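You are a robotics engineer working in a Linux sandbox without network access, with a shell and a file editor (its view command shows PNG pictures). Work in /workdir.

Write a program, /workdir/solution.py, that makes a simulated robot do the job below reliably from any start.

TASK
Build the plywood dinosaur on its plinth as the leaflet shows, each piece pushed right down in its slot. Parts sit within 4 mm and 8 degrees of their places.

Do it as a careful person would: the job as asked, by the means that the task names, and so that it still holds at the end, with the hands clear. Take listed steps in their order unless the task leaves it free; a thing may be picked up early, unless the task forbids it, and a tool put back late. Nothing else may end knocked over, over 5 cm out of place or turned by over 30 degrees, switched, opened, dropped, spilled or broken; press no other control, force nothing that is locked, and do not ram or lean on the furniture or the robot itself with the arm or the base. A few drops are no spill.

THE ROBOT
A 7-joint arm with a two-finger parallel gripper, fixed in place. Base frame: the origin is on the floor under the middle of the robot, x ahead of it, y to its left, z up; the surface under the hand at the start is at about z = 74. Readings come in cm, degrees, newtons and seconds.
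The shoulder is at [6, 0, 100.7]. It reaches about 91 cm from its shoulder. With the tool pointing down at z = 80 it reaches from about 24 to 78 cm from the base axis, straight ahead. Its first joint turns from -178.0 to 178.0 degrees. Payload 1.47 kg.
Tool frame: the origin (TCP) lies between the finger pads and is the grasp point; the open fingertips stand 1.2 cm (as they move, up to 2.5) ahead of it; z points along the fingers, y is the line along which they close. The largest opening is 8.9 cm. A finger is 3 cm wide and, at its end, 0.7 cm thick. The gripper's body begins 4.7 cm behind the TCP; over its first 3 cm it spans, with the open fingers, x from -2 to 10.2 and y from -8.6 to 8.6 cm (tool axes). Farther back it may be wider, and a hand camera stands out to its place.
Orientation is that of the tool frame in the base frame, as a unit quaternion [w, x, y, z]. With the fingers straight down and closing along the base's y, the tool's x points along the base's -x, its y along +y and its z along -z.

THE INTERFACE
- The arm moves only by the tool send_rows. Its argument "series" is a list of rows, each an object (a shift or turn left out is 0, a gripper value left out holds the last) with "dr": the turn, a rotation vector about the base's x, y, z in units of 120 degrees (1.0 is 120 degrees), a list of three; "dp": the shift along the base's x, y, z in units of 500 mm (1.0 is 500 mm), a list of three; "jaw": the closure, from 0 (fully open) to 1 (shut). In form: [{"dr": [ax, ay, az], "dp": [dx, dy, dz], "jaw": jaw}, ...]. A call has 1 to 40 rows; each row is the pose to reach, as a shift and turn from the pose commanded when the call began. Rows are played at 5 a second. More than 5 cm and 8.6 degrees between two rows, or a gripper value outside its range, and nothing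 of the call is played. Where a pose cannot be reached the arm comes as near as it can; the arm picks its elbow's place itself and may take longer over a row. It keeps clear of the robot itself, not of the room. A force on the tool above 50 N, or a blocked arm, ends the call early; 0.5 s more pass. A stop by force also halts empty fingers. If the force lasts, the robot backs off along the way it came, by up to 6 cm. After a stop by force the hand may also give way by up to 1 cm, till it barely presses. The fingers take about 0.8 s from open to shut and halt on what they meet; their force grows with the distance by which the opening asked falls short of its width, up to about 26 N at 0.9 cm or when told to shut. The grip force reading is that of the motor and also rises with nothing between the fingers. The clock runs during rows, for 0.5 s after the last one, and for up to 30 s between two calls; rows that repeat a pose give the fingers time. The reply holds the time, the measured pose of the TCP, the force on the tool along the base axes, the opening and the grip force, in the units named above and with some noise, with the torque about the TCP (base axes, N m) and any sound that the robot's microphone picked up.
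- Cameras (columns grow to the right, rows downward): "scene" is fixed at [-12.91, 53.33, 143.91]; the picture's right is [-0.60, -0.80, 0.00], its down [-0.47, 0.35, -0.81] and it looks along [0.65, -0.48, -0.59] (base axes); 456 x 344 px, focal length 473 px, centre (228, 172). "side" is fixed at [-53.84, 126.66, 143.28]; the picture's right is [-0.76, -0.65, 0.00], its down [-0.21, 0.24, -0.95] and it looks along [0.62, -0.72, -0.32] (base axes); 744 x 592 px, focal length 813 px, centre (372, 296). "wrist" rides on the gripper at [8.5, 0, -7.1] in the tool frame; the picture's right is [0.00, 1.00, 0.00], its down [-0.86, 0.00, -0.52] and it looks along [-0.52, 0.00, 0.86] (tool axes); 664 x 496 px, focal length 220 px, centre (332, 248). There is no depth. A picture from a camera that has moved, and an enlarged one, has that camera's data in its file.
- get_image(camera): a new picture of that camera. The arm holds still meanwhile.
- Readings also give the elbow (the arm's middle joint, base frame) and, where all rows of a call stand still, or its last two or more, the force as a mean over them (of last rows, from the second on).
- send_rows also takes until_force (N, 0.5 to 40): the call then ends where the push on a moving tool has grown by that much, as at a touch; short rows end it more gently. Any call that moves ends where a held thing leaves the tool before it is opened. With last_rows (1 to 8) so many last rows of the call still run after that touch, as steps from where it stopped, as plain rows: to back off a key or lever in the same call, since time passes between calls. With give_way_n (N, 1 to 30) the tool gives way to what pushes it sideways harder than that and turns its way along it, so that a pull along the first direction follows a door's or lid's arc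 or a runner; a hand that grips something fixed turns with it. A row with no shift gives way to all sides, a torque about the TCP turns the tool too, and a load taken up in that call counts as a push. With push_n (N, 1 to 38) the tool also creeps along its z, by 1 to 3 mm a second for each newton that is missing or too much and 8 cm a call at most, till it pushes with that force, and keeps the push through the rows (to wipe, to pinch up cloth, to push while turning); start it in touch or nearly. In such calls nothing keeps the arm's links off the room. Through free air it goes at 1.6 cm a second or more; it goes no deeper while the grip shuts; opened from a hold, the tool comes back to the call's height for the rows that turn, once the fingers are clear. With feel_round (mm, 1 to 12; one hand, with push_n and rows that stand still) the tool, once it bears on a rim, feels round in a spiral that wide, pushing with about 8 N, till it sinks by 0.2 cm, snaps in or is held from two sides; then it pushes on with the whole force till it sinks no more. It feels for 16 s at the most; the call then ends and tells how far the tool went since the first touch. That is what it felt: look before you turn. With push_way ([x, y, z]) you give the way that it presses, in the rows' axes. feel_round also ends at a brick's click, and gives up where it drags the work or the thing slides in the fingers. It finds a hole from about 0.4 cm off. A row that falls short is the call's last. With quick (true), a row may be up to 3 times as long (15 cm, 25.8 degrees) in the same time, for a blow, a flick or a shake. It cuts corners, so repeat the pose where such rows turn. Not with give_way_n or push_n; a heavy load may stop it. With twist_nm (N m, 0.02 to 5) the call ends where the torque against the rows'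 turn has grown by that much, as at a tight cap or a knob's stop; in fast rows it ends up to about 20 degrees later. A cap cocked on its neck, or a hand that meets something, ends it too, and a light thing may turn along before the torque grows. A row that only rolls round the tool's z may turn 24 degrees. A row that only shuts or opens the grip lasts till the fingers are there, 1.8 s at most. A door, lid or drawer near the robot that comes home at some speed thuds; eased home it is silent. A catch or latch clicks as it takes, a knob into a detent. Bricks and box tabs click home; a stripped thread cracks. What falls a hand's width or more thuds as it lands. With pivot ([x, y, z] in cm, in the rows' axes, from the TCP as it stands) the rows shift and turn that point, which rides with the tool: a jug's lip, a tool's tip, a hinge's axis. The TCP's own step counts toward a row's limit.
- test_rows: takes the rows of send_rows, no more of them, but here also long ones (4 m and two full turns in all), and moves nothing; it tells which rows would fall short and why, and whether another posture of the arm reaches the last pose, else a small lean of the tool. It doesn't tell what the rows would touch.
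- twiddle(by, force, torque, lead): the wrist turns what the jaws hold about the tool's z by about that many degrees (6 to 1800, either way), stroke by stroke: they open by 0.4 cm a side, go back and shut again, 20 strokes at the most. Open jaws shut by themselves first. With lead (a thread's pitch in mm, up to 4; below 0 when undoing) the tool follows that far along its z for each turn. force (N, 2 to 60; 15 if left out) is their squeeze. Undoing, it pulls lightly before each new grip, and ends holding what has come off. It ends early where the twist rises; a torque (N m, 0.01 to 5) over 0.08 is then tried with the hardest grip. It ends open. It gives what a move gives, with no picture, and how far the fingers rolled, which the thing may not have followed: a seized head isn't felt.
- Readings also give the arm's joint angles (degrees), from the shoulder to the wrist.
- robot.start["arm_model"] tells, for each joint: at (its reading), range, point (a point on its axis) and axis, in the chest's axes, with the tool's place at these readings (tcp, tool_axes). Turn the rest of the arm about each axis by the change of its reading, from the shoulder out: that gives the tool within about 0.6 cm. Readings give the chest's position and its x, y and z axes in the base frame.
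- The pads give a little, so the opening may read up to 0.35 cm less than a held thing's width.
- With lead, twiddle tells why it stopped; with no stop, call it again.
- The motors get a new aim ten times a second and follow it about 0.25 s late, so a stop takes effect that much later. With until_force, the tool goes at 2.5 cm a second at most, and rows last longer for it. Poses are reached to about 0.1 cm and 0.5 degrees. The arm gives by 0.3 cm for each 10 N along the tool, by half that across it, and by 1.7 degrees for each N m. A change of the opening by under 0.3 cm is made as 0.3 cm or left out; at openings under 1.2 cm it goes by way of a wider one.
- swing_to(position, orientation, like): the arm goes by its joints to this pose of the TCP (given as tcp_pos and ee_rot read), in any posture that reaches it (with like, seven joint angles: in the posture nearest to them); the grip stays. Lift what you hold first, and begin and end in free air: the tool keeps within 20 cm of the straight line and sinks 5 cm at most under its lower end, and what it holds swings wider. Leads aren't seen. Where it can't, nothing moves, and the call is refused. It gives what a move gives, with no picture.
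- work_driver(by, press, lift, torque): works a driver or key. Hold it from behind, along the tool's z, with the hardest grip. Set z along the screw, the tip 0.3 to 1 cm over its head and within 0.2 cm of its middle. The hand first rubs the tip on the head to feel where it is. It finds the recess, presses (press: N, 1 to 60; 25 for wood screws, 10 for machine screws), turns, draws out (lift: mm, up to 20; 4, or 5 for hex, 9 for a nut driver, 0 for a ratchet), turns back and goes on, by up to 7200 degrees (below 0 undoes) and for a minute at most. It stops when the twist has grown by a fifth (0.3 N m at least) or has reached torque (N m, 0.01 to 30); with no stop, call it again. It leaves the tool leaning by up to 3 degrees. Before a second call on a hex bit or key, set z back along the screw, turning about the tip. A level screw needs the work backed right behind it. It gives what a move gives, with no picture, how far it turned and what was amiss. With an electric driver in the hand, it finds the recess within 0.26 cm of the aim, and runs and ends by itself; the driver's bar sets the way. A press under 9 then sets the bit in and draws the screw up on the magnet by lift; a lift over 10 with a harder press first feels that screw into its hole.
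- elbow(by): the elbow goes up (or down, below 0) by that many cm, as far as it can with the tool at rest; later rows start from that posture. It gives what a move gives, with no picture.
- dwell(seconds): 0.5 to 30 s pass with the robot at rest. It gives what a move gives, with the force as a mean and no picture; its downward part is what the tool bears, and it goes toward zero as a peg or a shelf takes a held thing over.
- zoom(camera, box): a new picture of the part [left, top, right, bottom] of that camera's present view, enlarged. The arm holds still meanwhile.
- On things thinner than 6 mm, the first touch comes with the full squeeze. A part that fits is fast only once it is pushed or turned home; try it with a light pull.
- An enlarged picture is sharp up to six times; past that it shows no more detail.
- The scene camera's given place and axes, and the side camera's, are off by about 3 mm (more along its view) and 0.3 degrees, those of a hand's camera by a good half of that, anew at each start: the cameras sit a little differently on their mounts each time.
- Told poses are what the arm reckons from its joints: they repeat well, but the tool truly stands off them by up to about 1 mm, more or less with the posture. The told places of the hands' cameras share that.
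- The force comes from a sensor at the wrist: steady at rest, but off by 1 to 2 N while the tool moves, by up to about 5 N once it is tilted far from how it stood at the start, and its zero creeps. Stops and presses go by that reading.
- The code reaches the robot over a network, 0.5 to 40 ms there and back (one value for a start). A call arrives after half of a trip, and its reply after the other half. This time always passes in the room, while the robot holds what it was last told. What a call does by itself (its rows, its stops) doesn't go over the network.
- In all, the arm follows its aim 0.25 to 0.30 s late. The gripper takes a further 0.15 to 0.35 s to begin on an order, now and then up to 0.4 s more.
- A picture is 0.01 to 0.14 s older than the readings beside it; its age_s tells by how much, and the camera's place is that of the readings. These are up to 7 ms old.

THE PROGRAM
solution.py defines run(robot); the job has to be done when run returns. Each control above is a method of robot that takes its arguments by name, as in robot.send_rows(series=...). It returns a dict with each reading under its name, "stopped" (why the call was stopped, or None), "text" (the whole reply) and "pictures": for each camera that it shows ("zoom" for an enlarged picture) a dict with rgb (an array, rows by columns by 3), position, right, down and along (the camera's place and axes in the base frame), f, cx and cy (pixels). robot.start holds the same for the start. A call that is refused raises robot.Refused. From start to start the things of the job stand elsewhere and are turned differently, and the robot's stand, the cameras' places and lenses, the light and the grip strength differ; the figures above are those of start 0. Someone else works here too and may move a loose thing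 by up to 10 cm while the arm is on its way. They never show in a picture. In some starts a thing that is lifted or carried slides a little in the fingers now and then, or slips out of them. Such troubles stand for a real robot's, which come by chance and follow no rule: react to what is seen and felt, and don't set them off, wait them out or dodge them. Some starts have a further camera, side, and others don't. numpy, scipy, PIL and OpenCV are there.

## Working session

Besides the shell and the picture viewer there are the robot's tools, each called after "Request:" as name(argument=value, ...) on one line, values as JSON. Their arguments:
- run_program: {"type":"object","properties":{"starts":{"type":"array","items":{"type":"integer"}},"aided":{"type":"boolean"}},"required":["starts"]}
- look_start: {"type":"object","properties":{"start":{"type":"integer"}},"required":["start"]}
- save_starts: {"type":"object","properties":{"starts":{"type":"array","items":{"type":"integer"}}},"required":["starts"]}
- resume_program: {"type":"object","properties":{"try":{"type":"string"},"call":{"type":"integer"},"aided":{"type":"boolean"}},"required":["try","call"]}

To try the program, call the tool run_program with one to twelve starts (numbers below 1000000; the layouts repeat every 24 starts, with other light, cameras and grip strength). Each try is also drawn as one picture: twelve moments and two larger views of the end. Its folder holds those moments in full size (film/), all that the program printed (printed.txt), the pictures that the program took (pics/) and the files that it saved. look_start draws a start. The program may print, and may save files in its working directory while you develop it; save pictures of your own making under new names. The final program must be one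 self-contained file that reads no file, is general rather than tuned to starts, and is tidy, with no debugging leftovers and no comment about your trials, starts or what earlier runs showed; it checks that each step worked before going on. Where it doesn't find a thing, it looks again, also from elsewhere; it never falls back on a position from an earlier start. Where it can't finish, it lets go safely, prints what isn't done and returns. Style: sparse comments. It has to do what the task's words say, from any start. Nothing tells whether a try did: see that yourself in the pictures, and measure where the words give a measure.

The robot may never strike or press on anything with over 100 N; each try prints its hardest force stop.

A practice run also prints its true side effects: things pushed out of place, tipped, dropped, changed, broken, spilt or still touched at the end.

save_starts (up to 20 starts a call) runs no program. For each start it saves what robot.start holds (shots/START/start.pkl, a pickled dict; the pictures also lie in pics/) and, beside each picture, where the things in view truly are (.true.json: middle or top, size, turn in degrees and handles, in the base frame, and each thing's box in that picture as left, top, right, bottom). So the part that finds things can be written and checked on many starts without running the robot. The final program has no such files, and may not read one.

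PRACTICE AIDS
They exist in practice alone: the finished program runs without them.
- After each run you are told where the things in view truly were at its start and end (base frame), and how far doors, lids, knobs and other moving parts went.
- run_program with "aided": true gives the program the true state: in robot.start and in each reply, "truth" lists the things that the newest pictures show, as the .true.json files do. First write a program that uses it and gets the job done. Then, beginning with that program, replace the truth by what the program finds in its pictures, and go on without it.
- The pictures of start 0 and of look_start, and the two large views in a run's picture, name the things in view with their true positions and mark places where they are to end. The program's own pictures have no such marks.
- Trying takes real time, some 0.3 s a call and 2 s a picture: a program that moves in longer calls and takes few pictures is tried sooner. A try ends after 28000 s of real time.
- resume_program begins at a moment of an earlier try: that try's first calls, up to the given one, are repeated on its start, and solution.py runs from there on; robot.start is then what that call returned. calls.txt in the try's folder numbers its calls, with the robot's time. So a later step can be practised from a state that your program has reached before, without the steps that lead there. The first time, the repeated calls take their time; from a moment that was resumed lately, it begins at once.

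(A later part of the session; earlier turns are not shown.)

View /workdir/runs/011_start0/film.png

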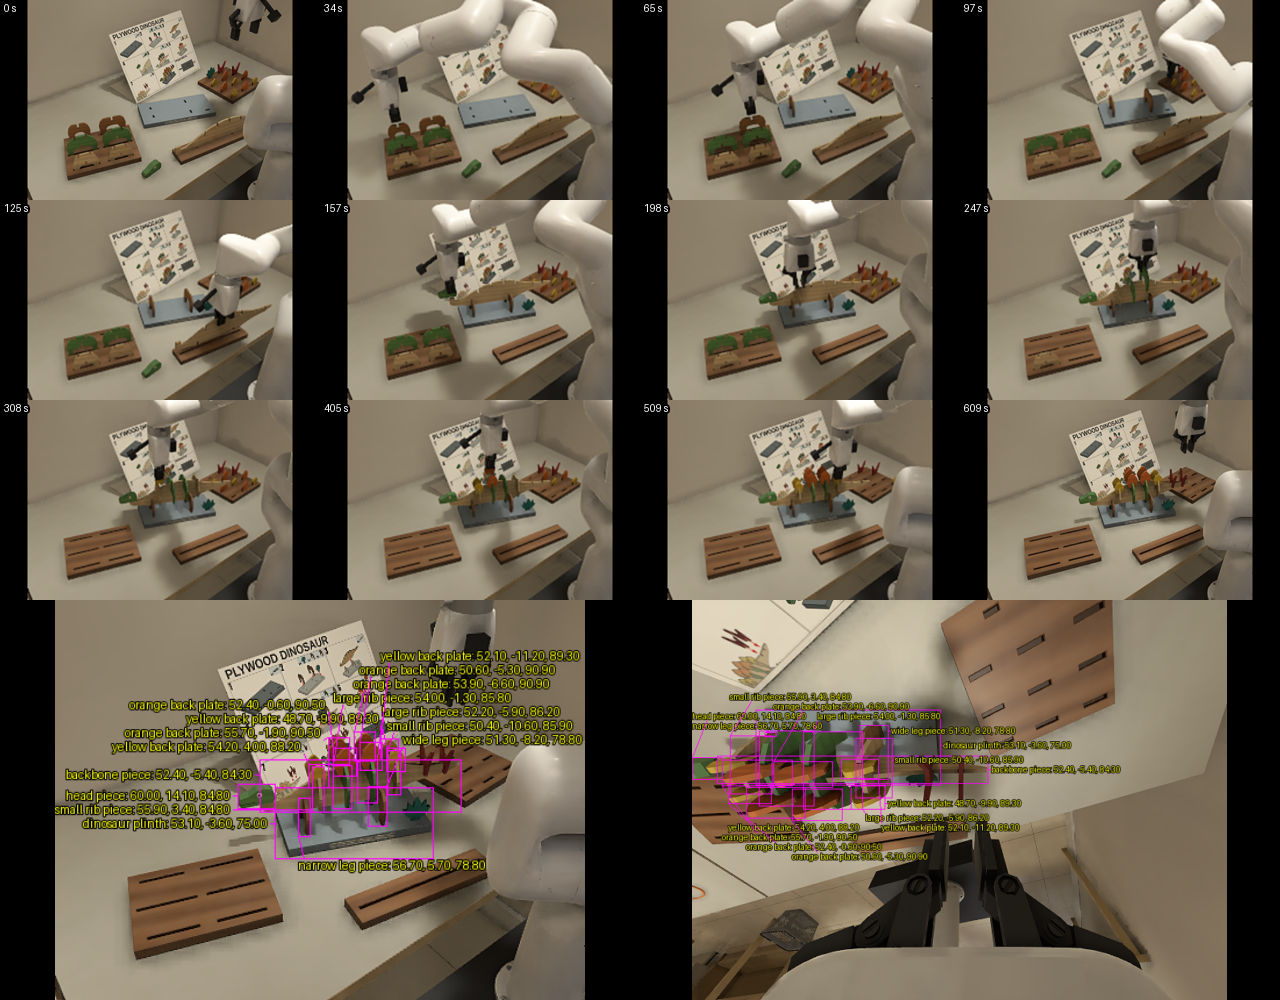

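```bash
cd /workdir/runs/011_start0; grep -v candidate log.txt | head -n 110 | cut -c1-210
```

```text
    1 play 40 {} None off [-0.05 -0.01  0.  ] F [ 0.2 -0.1 -0.1] w 8.89 None 
    1 play 1 {} None off [-0.03 -0.04  0.  ] F [ 0.2  0.  -0.1] w 8.89 None 
    1 play 19 {} None off [-0.07  0.02 -0.04] F [-0.1 -0.2  0.3] w 8.89 None 
    1 play 1 {} None off [-0.06  0.03 -0.02] F [ 0.  -0.3  0.3] w 8.89 None 
    1 play 19 {} None off [-0.06 -0.06  0.02] F [0.1 0.2 0.2] w 8.89 None 
    1 play 1 {} None off [-0.02 -0.03  0.01] F [0.  0.1 0.1] w 8.89 None 
    8 calibrated table 74.02545186007507 {'scene': array([-0.07, -0.14, -0.02, -0.12, -0.03,  0.03]), 'wrist': array([-0.15, -0.17,  0.12,  0.01,  0.11,  0.01]), 'side': array([ 0.  ,  0.03,  0.  ,  0.08, -0.05
    8 match [np.float64(0.66), np.float64(0.66), np.float64(0.65), np.float64(0.61), np.float64(0.6), np.float64(0.51)] [001]
    8 ===== narrow leg 
    9 grasp narrow leg cost 1.45 [0.  0.  4.7] [ 0.  0. -1.] turn 180 [63.51 32.66 82.03 39.85  0.   -0.    0.  ] 
    9 play 30 {} 2.6 off [-0.01  0.   -0.08] F [ 0.2  0.1 -0.1] w 2.55 None 
    9 play 1 {} None off [-0.01 -0.01 -0.04] F [ 0.   0.2 -0.1] w 2.55 None 
    9 pick fit [ 0.02  0.1   0.09  0.17  0.01 -0.09] [np.float64(0.74), np.float64(0.84), np.float64(0.78), np.float64(0.8)] [002]
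    9 play 1 {} None off [-0.05  0.03  0.08] F [-0.2  0.1  0. ] w 2.55 None 
    9 play 9 {'until_force': 8} None off [-0.02  0.02 -0.03] F [0.2 0.2 0. ] w 2.55 None 
    9 play 1 {} 0 off [-0.05  0.04 -0.03] F [-0.3  0.6  0.2] w 0.59 None 
    9 play 4 {} None off [0.01 0.04 0.08] F [ 0.1  0.  -0.1] w 0.59 None 
    9 play 21 {} None off [-0.06 -0.04 -0.05] F [ 0.1  0.  -0.3] w 0.59 None 
    9 play 1 {} None off [-0.03 -0.04  0.  ] F [ 0.1 -0.1 -0.2] w 0.59 None 
    9 place fit hold [ 0.1   0.    0.03 -0.24  0.08 -0.11] base [ 0.02  0.06  0.06  0.08 -0.05 -0.02] [np.float64(0.71), np.float64(0.71), np.float64(0.77), np.float64(0.81)] [003]
    9 play 1 {} None off [-0.01 -0.01  0.05] F [ 0.3 -0.1 -0.1] w 0.59 None 
    9 play 10 {'until_force': 6} None off [-0.    0.    1.88] F [-0.2  0.1  0. ] w 0.59 stopped in row 6: the force on the tool changed by as much as was asked; the commanded pose now lies on the row's line, as
    9 play 2 {} None off [0.02 0.02 0.02] F [-0.2  0.1 -0.1] w 0.59 None 
    9 gap [0.02 0.02 1.6 ] [-0.2  0.1 -0.1] 
    9 play 26 {'until_force': 20} None off [0.02 0.03 0.86] F [ 0.5 -0.1  0. ] w 0.59 stopped in row 26: the force on the tool changed by as much as was asked; the commanded pose now lies on the row's line, as 
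    9 play 2 {} None off [0.   0.01 0.  ] F [ 0.2  0.1 -0.3] w 0.59 None 
    9 gap [ 0.02  0.04 -0.14] [ 0.2  0.1 -0.3] 
    9 play 1 {} 1.7999999999999998 off [0.   0.01 0.  ] F [ 0.2  0.2 -0.3] w 1.8 None 
    9 play 5 {} None off [-0.01 -0.04 -0.02] F [ 0.2  0.  -0.2] w 1.8 None 
    9 seated [ 0.08 -0.02  0.35  0.2   0.47  0.12] [np.float64(0.79), np.float64(0.55), np.float64(0.76), np.float64(0.83)] [004]
    9 ===== wide leg 
   10 grasp wide leg cost 1.43 [0.  0.  4.7] [ 0.  0. -1.] turn 180 [55.21 24.93 82.11 47.52 -0.03  0.05  0.  ] 
   10 play 17 {} 2.6 off [-0.07  0.02 -0.09] F [-0.1 -0.1 -0.3] w 2.6 None 
   10 play 1 {} None off [-0.05 -0.01 -0.05] F [ 0.1  0.1 -0.4] w 2.6 None 
   10 pick fit [ 0.01  0.04 -0.01  0.12  0.03 -0.11] [np.float64(0.73), np.float64(0.79), np.float64(0.76), np.float64(0.78)] [005]
   10 play 1 {} None off [-0.05 -0.06  0.01] F [ 0.1  0.1 -0.4] w 2.6 None 
   10 play 9 {'until_force': 8} None off [-0.03 -0.03 -0.03] F [-0.1  0.1 -0.4] w 2.6 None 
   10 play 1 {} 0 off [-0.07 -0.02 -0.05] F [-0.9  0.1 -0.3] w 0.59 None 
   10 play 4 {} None off [-0.03 -0.    0.02] F [ 0.5  0.  -0.7] w 0.59 None 
   10 play 20 {} None off [-0.02 -0.03  0.01] F [ 0.   0.3 -0.2] w 0.59 None 
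   10 play 1 {} None off [-0.01 -0.02  0.01] F [ 0.2  0.2 -0.2] w 0.59 None 
   10 place fit hold [ 0.04  0.    0.05 -0.03  0.41 -0.03] base [ 0.01  0.01 -0.    0.02  0.09  0.14] [np.float64(0.79), np.float64(0.82), np.float64(0.8), np.float64(0.84)] [006]
   10 play 1 {} None off [-0.07  0.03  0.05] F [ 0.3  0.1 -0.3] w 0.59 None 
   10 play 10 {'until_force': 6} None off [-0.05 -0.01  1.79] F [-0.4  0.3  0.7] w 0.59 stopped in row 6: the force on the tool changed by as much as was asked; the commanded pose now lies on the row's line, as
   10 play 2 {} None off [-0.01  0.01  0.  ] F [0.  0.2 0.2] w 0.59 None 
   10 gap [-0.06 -0.    1.49] [0.  0.2 0.2] 
   10 play 25 {'until_force': 20} None off [-0.03  0.02  2.41] F [ 0.3  0.3 -0.5] w 0.59 stopped in row 10: the force on the tool changed by as much as was asked; the commanded pose now lies on the row's line, 
   10 play 2 {} None off [0.01 0.01 0.03] F [ 0.2  0.3 -0.4] w 0.59 None 
   10 gap [-0.02  0.03  1.44] [ 0.2  0.3 -0.4] 
   10 play 1 {} 1.7999999999999998 off [0.01 0.   0.03] F [ 0.3  0.2 -0.3] w 1.8 None 
   10 play 5 {} None off [-0.01 -0.07  0.01] F [ 0.3  0.2 -0.1] w 1.8 None 
   10 seated [ 0.14 -0.    0.36 -0.03  0.15 -0.02] [np.float64(0.75), np.float64(0.85), np.float64(0.77), np.float64(0.83)] [007]
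   10 ===== fern 
   11 grasp fern cost 1.76 [0.  0.  3.1] [ 0. -0. -1.] turn 180 [ 63.8  -29.26  80.53 -56.6   -0.     0.     0.  ] 
   11 play 14 {} 2.6 off [ 0.05 -0.02  0.  ] F [ 0.2 -0.1  0. ] w 2.6 None 
   11 play 1 {} None off [ 0.04 -0.02  0.03] F [ 0.1  0.  -0.2] w 2.6 None 
   11 pick fit [ 0.03 -0.    0.08  0.1  -0.03  0.12] [np.float64(0.85), np.float64(0.86), np.float64(0.64), np.float64(0.89)] [008]
   11 play 1 {} None off [-0.04 -0.04  0.01] F [ 0.4 -0.1 -0.3] w 2.6 None 
   11 play 10 {'until_force': 8} None off [ 0.02 -0.1   0.04] F [ 0.3  0.  -0.1] w 2.6 None 
   11 play 1 {} 0 off [-0.02 -0.12  0.04] F [-0.8  0.3 -0.1] w 0.59 None 
   11 play 4 {} None off [ 0.03 -0.04  0.03] F [ 0.2  0.2 -0.3] w 0.59 None 
   11 play 29 {} None off [ 0.01 -0.08  0.03] F [ 0.1  0.1 -0.1] w 0.59 None 
   11 play 1 {} None off [ 0.02 -0.1   0.05] F [ 0.1  0.2 -0.3] w 0.59 None 
   11 place fit hold [-0.19 -0.01 -0.03  0.   -0.23  0.07] base [-0.02  0.02  0.04  0.02  0.08  0.04] [np.float64(0.72), np.float64(0.78), np.float64(0.71), np.float64(0.82)] [009]
   11 play 1 {} None off [ 0.06 -0.06 -0.01] F [ 0.5 -0.1 -0.1] w 0.59 None 
   11 play 10 {'until_force': 6} None off [ 0.01 -0.09  1.9 ] F [-0.2 -0.2  0.2] w 0.59 stopped in row 5: the force on the tool changed by as much as was asked; the commanded pose now lies on the row's line, as
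   11 play 2 {} None off [0.01 0.02 0.  ] F [ 0.  -0.1 -0.2] w 0.59 None 
   11 gap [ 0.02 -0.07  1.6 ] [ 0.  -0.1 -0.2] 
   11 play 26 {'until_force': 20} None off [ 0.04 -0.08  2.56] F [-0.4  0.5  0.7] w 0.59 stopped in row 9: the force on the tool changed by as much as was asked; the commanded pose now lies on the row's line, a
   11 play 2 {} None off [-0.01  0.01  0.01] F [-0.1  0.1  0.3] w 0.59 None 
   11 gap [ 0.03 -0.07  1.57] [-0.1  0.1  0.3] 
   11 play 1 {} 1.7999999999999998 off [-0.01  0.04 -0.01] F [ 0.2 -0.2 -0.3] w 1.8 None 
   11 play 5 {} None off [ 0.01  0.09 -0.04] F [ 0.2 -0.2 -0.3] w 1.8 None 
   12 seated [-0.03  0.04  0.38  0.12  0.    0.12] [np.float64(0.6), np.float64(0.65), np.float64(0.72), np.float64(0.83)] [010]
   12 ===== backbone 
   12 grasp backbone cost 1.77 [1.  0.  5.7] [ 0.  0. -1.] turn 0 [25.44 -9.13 83.13 89.81  0.   -0.    0.  ] 
   12 play 9 {} 2.6 off [-0.04  0.09 -0.05] F [ 0.2 -0.2  0.1] w 2.6 None 
   12 play 1 {} None off [-0.02  0.09 -0.03] F [ 0.3 -0.2  0. ] w 2.6 None 
   12 pick fit [ 0.01  0.04  0.08  0.04 -0.04 -0.01] [np.float64(0.89), np.float64(0.89), np.float64(0.8), np.float64(0.84)] [011]
   13 play 1 {} None off [-0.03  0.11 -0.03] F [ 0.3  0.  -0.1] w 2.6 None 
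   13 play 9 {'until_force': 8} None off [-0.01  0.04  0.02] F [0.1 0.2 0.1] w 2.6 None 
   13 play 1 {} 0 off [-0.03  0.05  0.02] F [-0.5  0.3  0.1] w 0.59 None 
   13 play 4 {} None off [-0.04  0.05 -0.05] F [ 0.   0.  -1.1] w 0.59 None 
   13 play 12 {} None off [-0.01  0.04  0.03] F [ 0.4  0.  -1. ] w 0.59 None 
   13 play 1 {} None off [-0.04  0.05  0.03] F [ 0.5  0.1 -1.1] w 0.59 None 
   13 place fit hold [ 0.11  0.   -0.01 -0.13  0.47 -0.01] base [-0.02  0.02  0.06  0.04 -0.05  0.  ] [np.float64(0.81), np.float64(0.78), np.float64(0.85), np.float64(0.83)] [012]
   13 play 1 {} None off [-0.03  0.02 -0.03] F [ 0.3 -0.1 -1. ] w 0.59 None 
   13 play 15 {'until_force': 6} None off [-0.01  0.02  0.74] F [-0.4 -0.1  0.8] w 0.59 stopped in row 15: the force on the tool changed by as much as was asked; the commanded pose now lies on the row's line, a
   13 play 2 {} None off [0.   0.   0.01] F [-0.1  0.   0.2] w 0.59 None 
   13 gap [-0.01  0.02  0.45] [-0.1  0.   0.2] 
   13 play 15 {'until_force': 20} None off [0.01 0.04 1.39] F [-1.   0.2  0.5] w 0.59 stopped in row 12: the force on the tool changed by as much as was asked; the commanded pose now lies on the row's line, as 
   13 play 2 {} None off [-0.01  0.    0.  ] F [-0.2  0.2 -0.3] w 0.59 None 
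   13 gap [0.   0.04 0.39] [-0.2  0.2 -0.3] 
   13 play 1 {} 1.7999999999999998 off [-0.01  0.    0.  ] F [ 0.2  0.1 -0.3] w 1.8 None 
   13 play 5 {} None off [-0.01 -0.01  0.01] F [ 0.2  0.1 -0.3] w 1.8 None 
   13 seated [ 0.07  0.05  0.2  -0.   -0.2   0.23] [np.float64(0.68), np.float64(0.72), np.float64(0.68), np.float64(0.7)] [013]
   13 ===== head 
   14 grasp head cost 3.22 [-0.2  0.   1.9] [ 0.  0. -1.] turn 0 [35.1  35.71 78.43 60.66  0.   -0.    0.  ] 
   14 play 16 {} 3.84 off [-0.1  -0.03  0.03] F [0.5 0.  0.1] w 3.81 None 
   14 play 1 {} None off [ 0.01 -0.02  0.  ] F [0.3 0.  0. ] w 3.81 None 
   14 pick fit [ 0.    0.08  0.09  0.   -0.   -0.06] [np.float64(0.84), np.float64(0.84), np.float64(0.82), np.float64(0.82)] [014]
   14 play 1 {} None off [-0.04 -0.01 -0.02] F [0.1 0.1 0. ] w 3.81 None 
   14 play 6 {'until_force': 8} None off [-0.04 -0.05 -0.03] F [0.4 0.2 0. ] w 3.81 None 
   14 play 1 {} 0 off [-0.05 -0.05 -0.03] F [ 0.2 -0.1  0.2] w 1.85 None 
   14 play 4 {} None off [-0.02 -0.03  0.01] F [ 0.3 -0.1 -0.2] w 1.85 None 
   14 play 16 {} None off [-0.08 -0.02 -0.01] F [ 0.3  0.  -0.3] w 1.85 None 
   14 play 1 {} None off [-0.08 -0.02  0.02] F [ 0.4  0.  -0.3] w 1.85 None 
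   14 place fit hold [ 0.04  0.02  0.02 -0.    0.19  0.18] base [-0.08  0.03  0.14 -0.02  0.19  0.09] [np.float64(0.67), np.float64(0.75), np.float64(0.75), np.float64(0.85)] [015]
   14 play 1 {} None off [-0.03 -0.04 -0.02] F [ 0.3 -0.1 -0.2] w 1.85 None 
   14 play 10 {'until_force': 6} None off [-0.03  0.07  0.1 ] F [0.7 1.5 3.6] w 1.85 None 
```

```bash
cd /workdir/runs/011_start0; sed -i 's/np.float64(\([0-9.]*\))/\1/g' log.txt; grep -E "=====|gap|seated|place fit|until_force': (6|20)" log.txt | tail -n +29 | sed -e 's/: the force.*//' -e "s/play.*'until_force': //" -e 's/None off.*F/F/' | cut -c7-150
```

```text
===== head 
place fit hold [ 0.04  0.02  0.02 -0.    0.19  0.18] base [-0.08  0.03  0.14 -0.02  0.19  0.09] [0.67, 0.75, 0.75, 0.85] [015]
6} F [0.7 1.5 3.6] w 1.85 None 
gap [-0.05  0.06 -0.21] [0.8 1.2 3.4] 
20} F [1.  3.2 7.8] w 1.85 None 
gap [ 0.1   0.25 -0.54] [1.  3.4 7.6] 
seated [ 0.02  0.02  0.21 -0.04 -2.51 -0.15] [0.87, 0.85, 0.76, 0.83] [016]
===== small rib 
place fit hold [ 0.09  0.   -0.   -0.24  0.12  0.05] base [ 0.08 -0.01  0.01  0.04 -0.07 -0.12] [0.83, 0.76, 0.8, 0.85] [018]
6} F [0.2 0.4 0.7] w 0.59 stopped in row 13
gap [-0.   -0.01  1.26] [0.4 0.2 0.3] 
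20} F [-7.5  1.9 15.6] w 0.59 None 
gap [-0.02  0.12 -0.35] [-8.3  2.1 16.1] 
seated [-0.01  0.02  0.    0.03 -0.05 -0.03] [0.83, 0.77, 0.72, 0.8] [019]
===== large rib 
place fit hold [ 0.08 -0.    0.02 -0.01 -0.04 -0.06] base [-0.01 -0.04 -0.02 -0.04  0.   -0.02] [0.82, 0.8, 0.74, 0.78] [021]
6} F [-0.2  0.1  0.7] w 0.59 stopped in row 15
gap [0.01 0.03 0.02] [-0.1  0.2  0.4] 
20} F [-0.3  0.4 11.4] w 0.59 None 
gap [ 0.17 -0.12 -0.39] [-0.3  0.4 11.3] 
seated [-0.01  0.02 -0.   -0.01  0.02 -0.05] [0.79, 0.8, 0.73, 0.74] [022]
===== large rib 
place fit hold [ 0.05 -0.    0.04 -0.02  0.1  -0.03] base [ 0.02 -0.03  0.01 -0.04  0.01  0.01] [0.75, 0.8, 0.71, 0.74] [024]
6} F [0.  0.1 0.9] w 0.59 stopped in row 15
gap [-0.06  0.03  0.01] [0.1 0.1 0.6] 
20} F [-0.4  0.5 11.1] w 0.59 None 
gap [ 0.21 -0.14 -0.39] [-0.4  0.1 11.1] 
seated [-0.02 -0.01 -0.01  0.01 -0.06 -0.1 ] [0.82, 0.81, 0.7, 0.73] [025]
===== small rib 
place fit hold [ 0.06  0.01  0.05 -0.18  0.05  0.06] base [-0.    0.03 -0.    0.01  0.   -0.02] [0.83, 0.84, 0.77, 0.83] [027]
6} F [ 0.1 -0.2  1.3] w 0.59 stopped in row 12
gap [ 0.   -0.03  1.33] [ 0.5 -0.4 -0.4] 
20} F [-1.1  0.6  0.6] w 0.59 stopped in row 23
gap [-0.1   0.06 -0.07] [-0.3  0.  -0.2] 
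seated [ 0.01  0.01 -0.01  0.04 -0.01 -0.28] [0.8, 0.83, 0.77, 0.82] [028]
===== yellow plate 
place fit hold [-0.2   0.    0.    0.02  0.17 -0.11] base [-0.    0.03 -0.02  0.15  0.27  0.03] [0.7, 0.88, 0.69, 0.83] [030]
6} F [ 0.  -0.1  1.1] w 0.59 stopped in row 12
gap [-0.02 -0.04  0.01] [0.  0.  0.9] 
20} F [-6.5  0.7 18. ] w 0.59 None 
gap [ 0.11  0.08 -0.11] [-6.6  0.6 18.2] 
seated [ 0.01  0.01 -0.01  0.21  0.03  0.71] [0.86, 0.88, 0.76, 0.8] [031]
===== yellow plate 
place fit hold [-0.1  -0.    0.07 -0.09  0.63 -0.01] base [ 0.02  0.01  0.    0.01 -0.09  0.05] [0.78, 0.83, 0.71, 0.81] [033]
6} F [ 0.5 -0.2 -0.2] w 0.59 stopped in row 11
gap [0.08 0.04 0.93] [ 0.3 -0.2 -0.2] 
20} F [ 0.8 -0.7 12.3] w 0.64 None 
gap [ 0.24 -0.18 -0.19] [ 0.9 -0.8 12.3] 
seated [-0.    0.   -0.01  0.33 -0.04 -0.03] [0.81, 0.82, 0.76, 0.8] [034]
===== orange plate 
place fit hold [-0.13 -0.   -0.03 -0.    0.3  -0.02] base [-0.03 -0.01 -0.02  0.02  0.05 -0.03] [0.8, 0.81, 0.86, 0.78] [036]
6} F [-0.4 -0.1  4.6] w 0.59 None 
gap [-0.03 -0.04 -0.03] [-0.6  0.   4.6] 
20} F [-5.1  0.4 18.2] w 0.59 None 
gap [ 0.12 -0.06 -0.09] [-4.9  0.6 18.1] 
seated [ 0.01 -0.03 -0.04  0.29 -0.09 -0.03] [0.43, 0.81, 0.82, 0.8] [037]
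===== orange plate 
place fit hold [-0.13 -0.01  0.   -0.05  0.14  0.05] base [-0.   -0.   -0.05 -0.   -0.03 -0.01] [0.74, 0.8, 0.69, 0.82] [039]
6} F [ 0.9 -0.7  3.6] w 0.59 None 
gap [-0.01 -0.05 -0.06] [ 1.  -0.8  3.3] 
20} F [ 1.4 -1.1 13.1] w 0.59 None 
gap [ 0.22 -0.14 -0.18] [ 1.3 -1.2 13.3] 
seated [ 0.02  0.01  0.02 -0.21  0.04  0.06] [0.45, 0.78, 0.64, 0.76] [040]
===== orange plate 
place fit hold [-0.11 -0.   -0.06 -0.03  0.06  0.05] base [ 0.   -0.   -0.02  0.12  0.04  0.02] [0.69, 0.8, 0.74, 0.8] [042]
6} F [-0.2  0.4  4.2] w 0.59 None 
gap [-0.   -0.05 -0.04] [-0.3  0.3  4.2] 
20} F [-4.8  1.6 18.6] w 0.59 None 
gap [ 0.17 -0.07 -0.1 ] [-4.7  1.4 18.6] 
seated [ 0.03  0.01 -0.    0.09 -0.11  0.31] [0.6, 0.8, 0.79, 0.82] [043]
===== orange plate 
place fit hold [-0.15 -0.   -0.03 -0.09  0.05  0.01] base [-0.02 -0.03 -0.01 -0.01 -0.01  0.01] [0.5, 0.76, 0.8, 0.76] [045]
6} F [ 0.8 -0.4  3. ] w 0.59 None 
gap [ 0.05 -0.05 -0.09] [ 0.8 -0.4  3. ] 
20} F [ 1.1 -0.7 12.3] w 0.59 None 
gap [ 0.19 -0.09 -0.2 ] [ 1.4 -0.9 11.9] 
seated [ 0.01  0.01  0.01  0.38 -0.09  0.29] [0.58, 0.77, 0.65, 0.77] [046]
===== yellow plate 
place fit hold [-0.11 -0.   -0.05 -0.01  0.5  -0.07] base [-0.01 -0.   -0.   -0.06 -0.03  0.02] [0.82, 0.78, 0.82, 0.81] [048]
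6} F [-0.7  0.   4. ] w 0.59 None 
gap [ 0.02 -0.03 -0.04] [-0.6  0.1  3.7] 
20} F [-4.5  0.4 14.7] w 0.59 None 
gap [ 0.09 -0.06 -0.13] [-4.5  0.3 14.6] 
seated [ 0.02  0.01 -0.01  0.26 -0.17  0.43] [0.78, 0.79, 0.72, 0.84] [049]
===== yellow plate 
place fit hold [-0.12 -0.   -0.07 -0.08  0.57 -0.01] base [-0.01 -0.01  0.02 -0.02 -0.01  0.01] [0.83, 0.79, 0.7, 0.79] [051]
6} F [ 0.5 -0.5  3. ] w 0.59 None 
gap [ 0.   -0.08 -0.11] [ 0.7 -0.6  2.8] 
20} F [ 0.4 -1.6 10.8] w 0.59 None 
gap [ 0.13 -0.19 -0.25] [ 0.7 -1.6 10.7] 
seated [ 0.05  0.05  0.07 -1.51 -0.03  0.1 ] [0.33, 0.77, 0.66, 0.81] [052]
===== tail spikes 
place fit hold [-0.17 -0.   -0.02 -0.37  0.07 -0.06] base [ 0.04  0.04 -0.03  0.11  0.03 -0.01] [0.8, 0.79, 0.62, 0.83] [054]
6} F [-0.3 -0.7  2.2] w 0.59 None 
gap [-0.05 -0.04 -0.18] [ 0.  -0.8  2.2] 
20} F [-2.3 -2.9  6.9] w 0.59 None 
gap [-0.05 -0.22 -0.58] [-2.1 -3.2  6.7] 
seated [ 0.01  0.    0.01  0.06  0.03 -0.1 ] [0.8, 0.83, 0.64, 0.81] [055]
===== tail spikes 
place fit hold [-0.19 -0.   -0.09 -0.21  0.39 -0.01] base [-0.01 -0.04 -0.02 -0.1  -0.    0.01] [0.81, 0.86, 0.69, 0.79] [057]
6} F [ 0.5 -0.3  1.2] w 0.59 None 
gap [-0.04 -0.03 -0.22] [ 0.3 -0.3  0.9] 
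20} F [-0.7 -2.7  2.6] w 0.59 None 
gap [-0.03 -0.17 -0.81] [-0.9 -2.7  2.8] 
seated [ 0.02  0.01  0.01  0.08 -0.05 -0.67] [0.84, 0.87, 0.75, 0.8] [058]
```

```bash
cd /workdir; df -h . | tail -1; cat > ov.py <<'E'
import sys,glob,cv2,numpy as np
d=glob.glob('/workdir/runs/%s*'%sys.argv[1])[0]
ims=[cv2.imread('%s/o%03d.jpg'%(d,int(n))) for n in sys.argv[2:]]
w=max(i.shape[1] for i in ims)
cv2.imwrite('/workdir/v/a.png',np.vstack([np.pad(i,((0,0),(0,w-i.shape[1]),(0,0))) for i in ims]))
E
python3 ov.py 011 9 16 30; du -sh runs/011*
```

```text
/dev/vda        252G  1.7G   80G   3% /
60M	runs/011_start0
```

View /workdir/v/a.png

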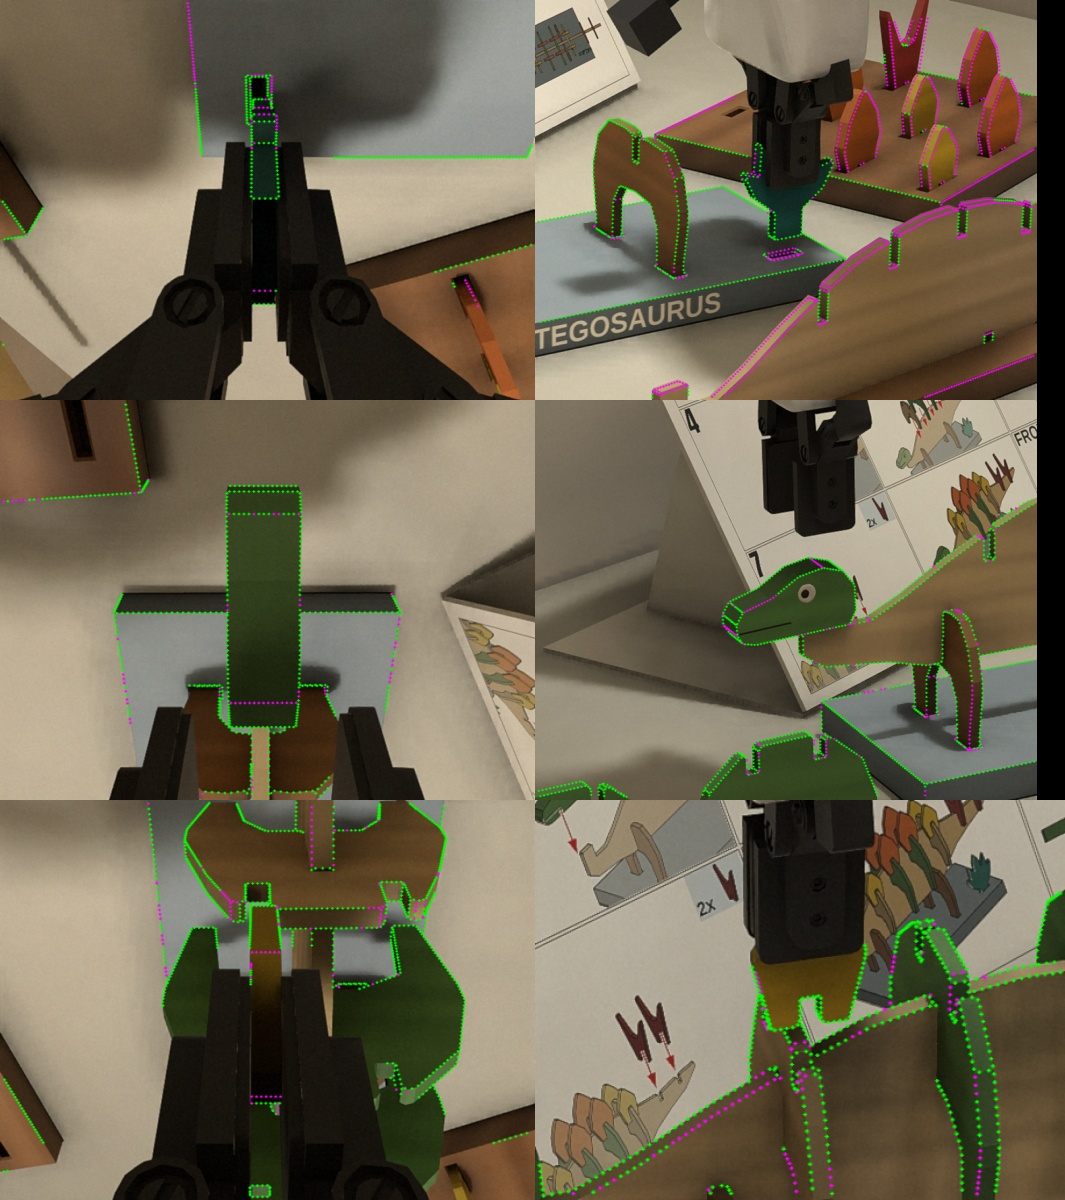

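```bash
cd /workdir; ls runs/011_start0/pics | head -30 | tr '\n' ' '; python3 - <<'E'
import cv2,glob,numpy as np
fs=[f for f in sorted(glob.glob('runs/011_start0/pics/*.png')) if 'zoom' in f]
print(len(fs),fs[14:16])
a=cv2.imread(fs[14]);b=cv2.imread(fs[15])
a=cv2.resize(a[70:190,270:390],None,fx=4,fy=4,interpolation=cv2.INTER_CUBIC);b=cv2.resize(b[150:270,150:290],None,fx=4,fy=4,interpolation=cv2.INTER_CUBIC)
cv2.imwrite('v/a.png',np.clip(np.hstack([a,b])*1.8,0,255).astype('u1'))
E
```

```text
000_scene.json 000_scene.png 000_side.json 000_side.png 000_wrist.json 000_wrist.png 004_wrist.json 004_wrist.png 008_wrist.json 008_wrist.png 012_wrist.json 012_wrist.png 016_zoom.json 016_zoom.png 017_zoom.json 017_zoom.png 026_zoom.json 026_zoom.png 027_zoom.json 027_zoom.png 036_zoom.json 036_zoom.png 037_zoom.json 037_zoom.png 041_zoom.json 041_zoom.png 042_zoom.json 042_zoom.png 051_zoom.json 051_zoom.png 114 ['runs/011_start0/pics/076_zoom.png', 'runs/011_start0/pics/077_zoom.png']
```

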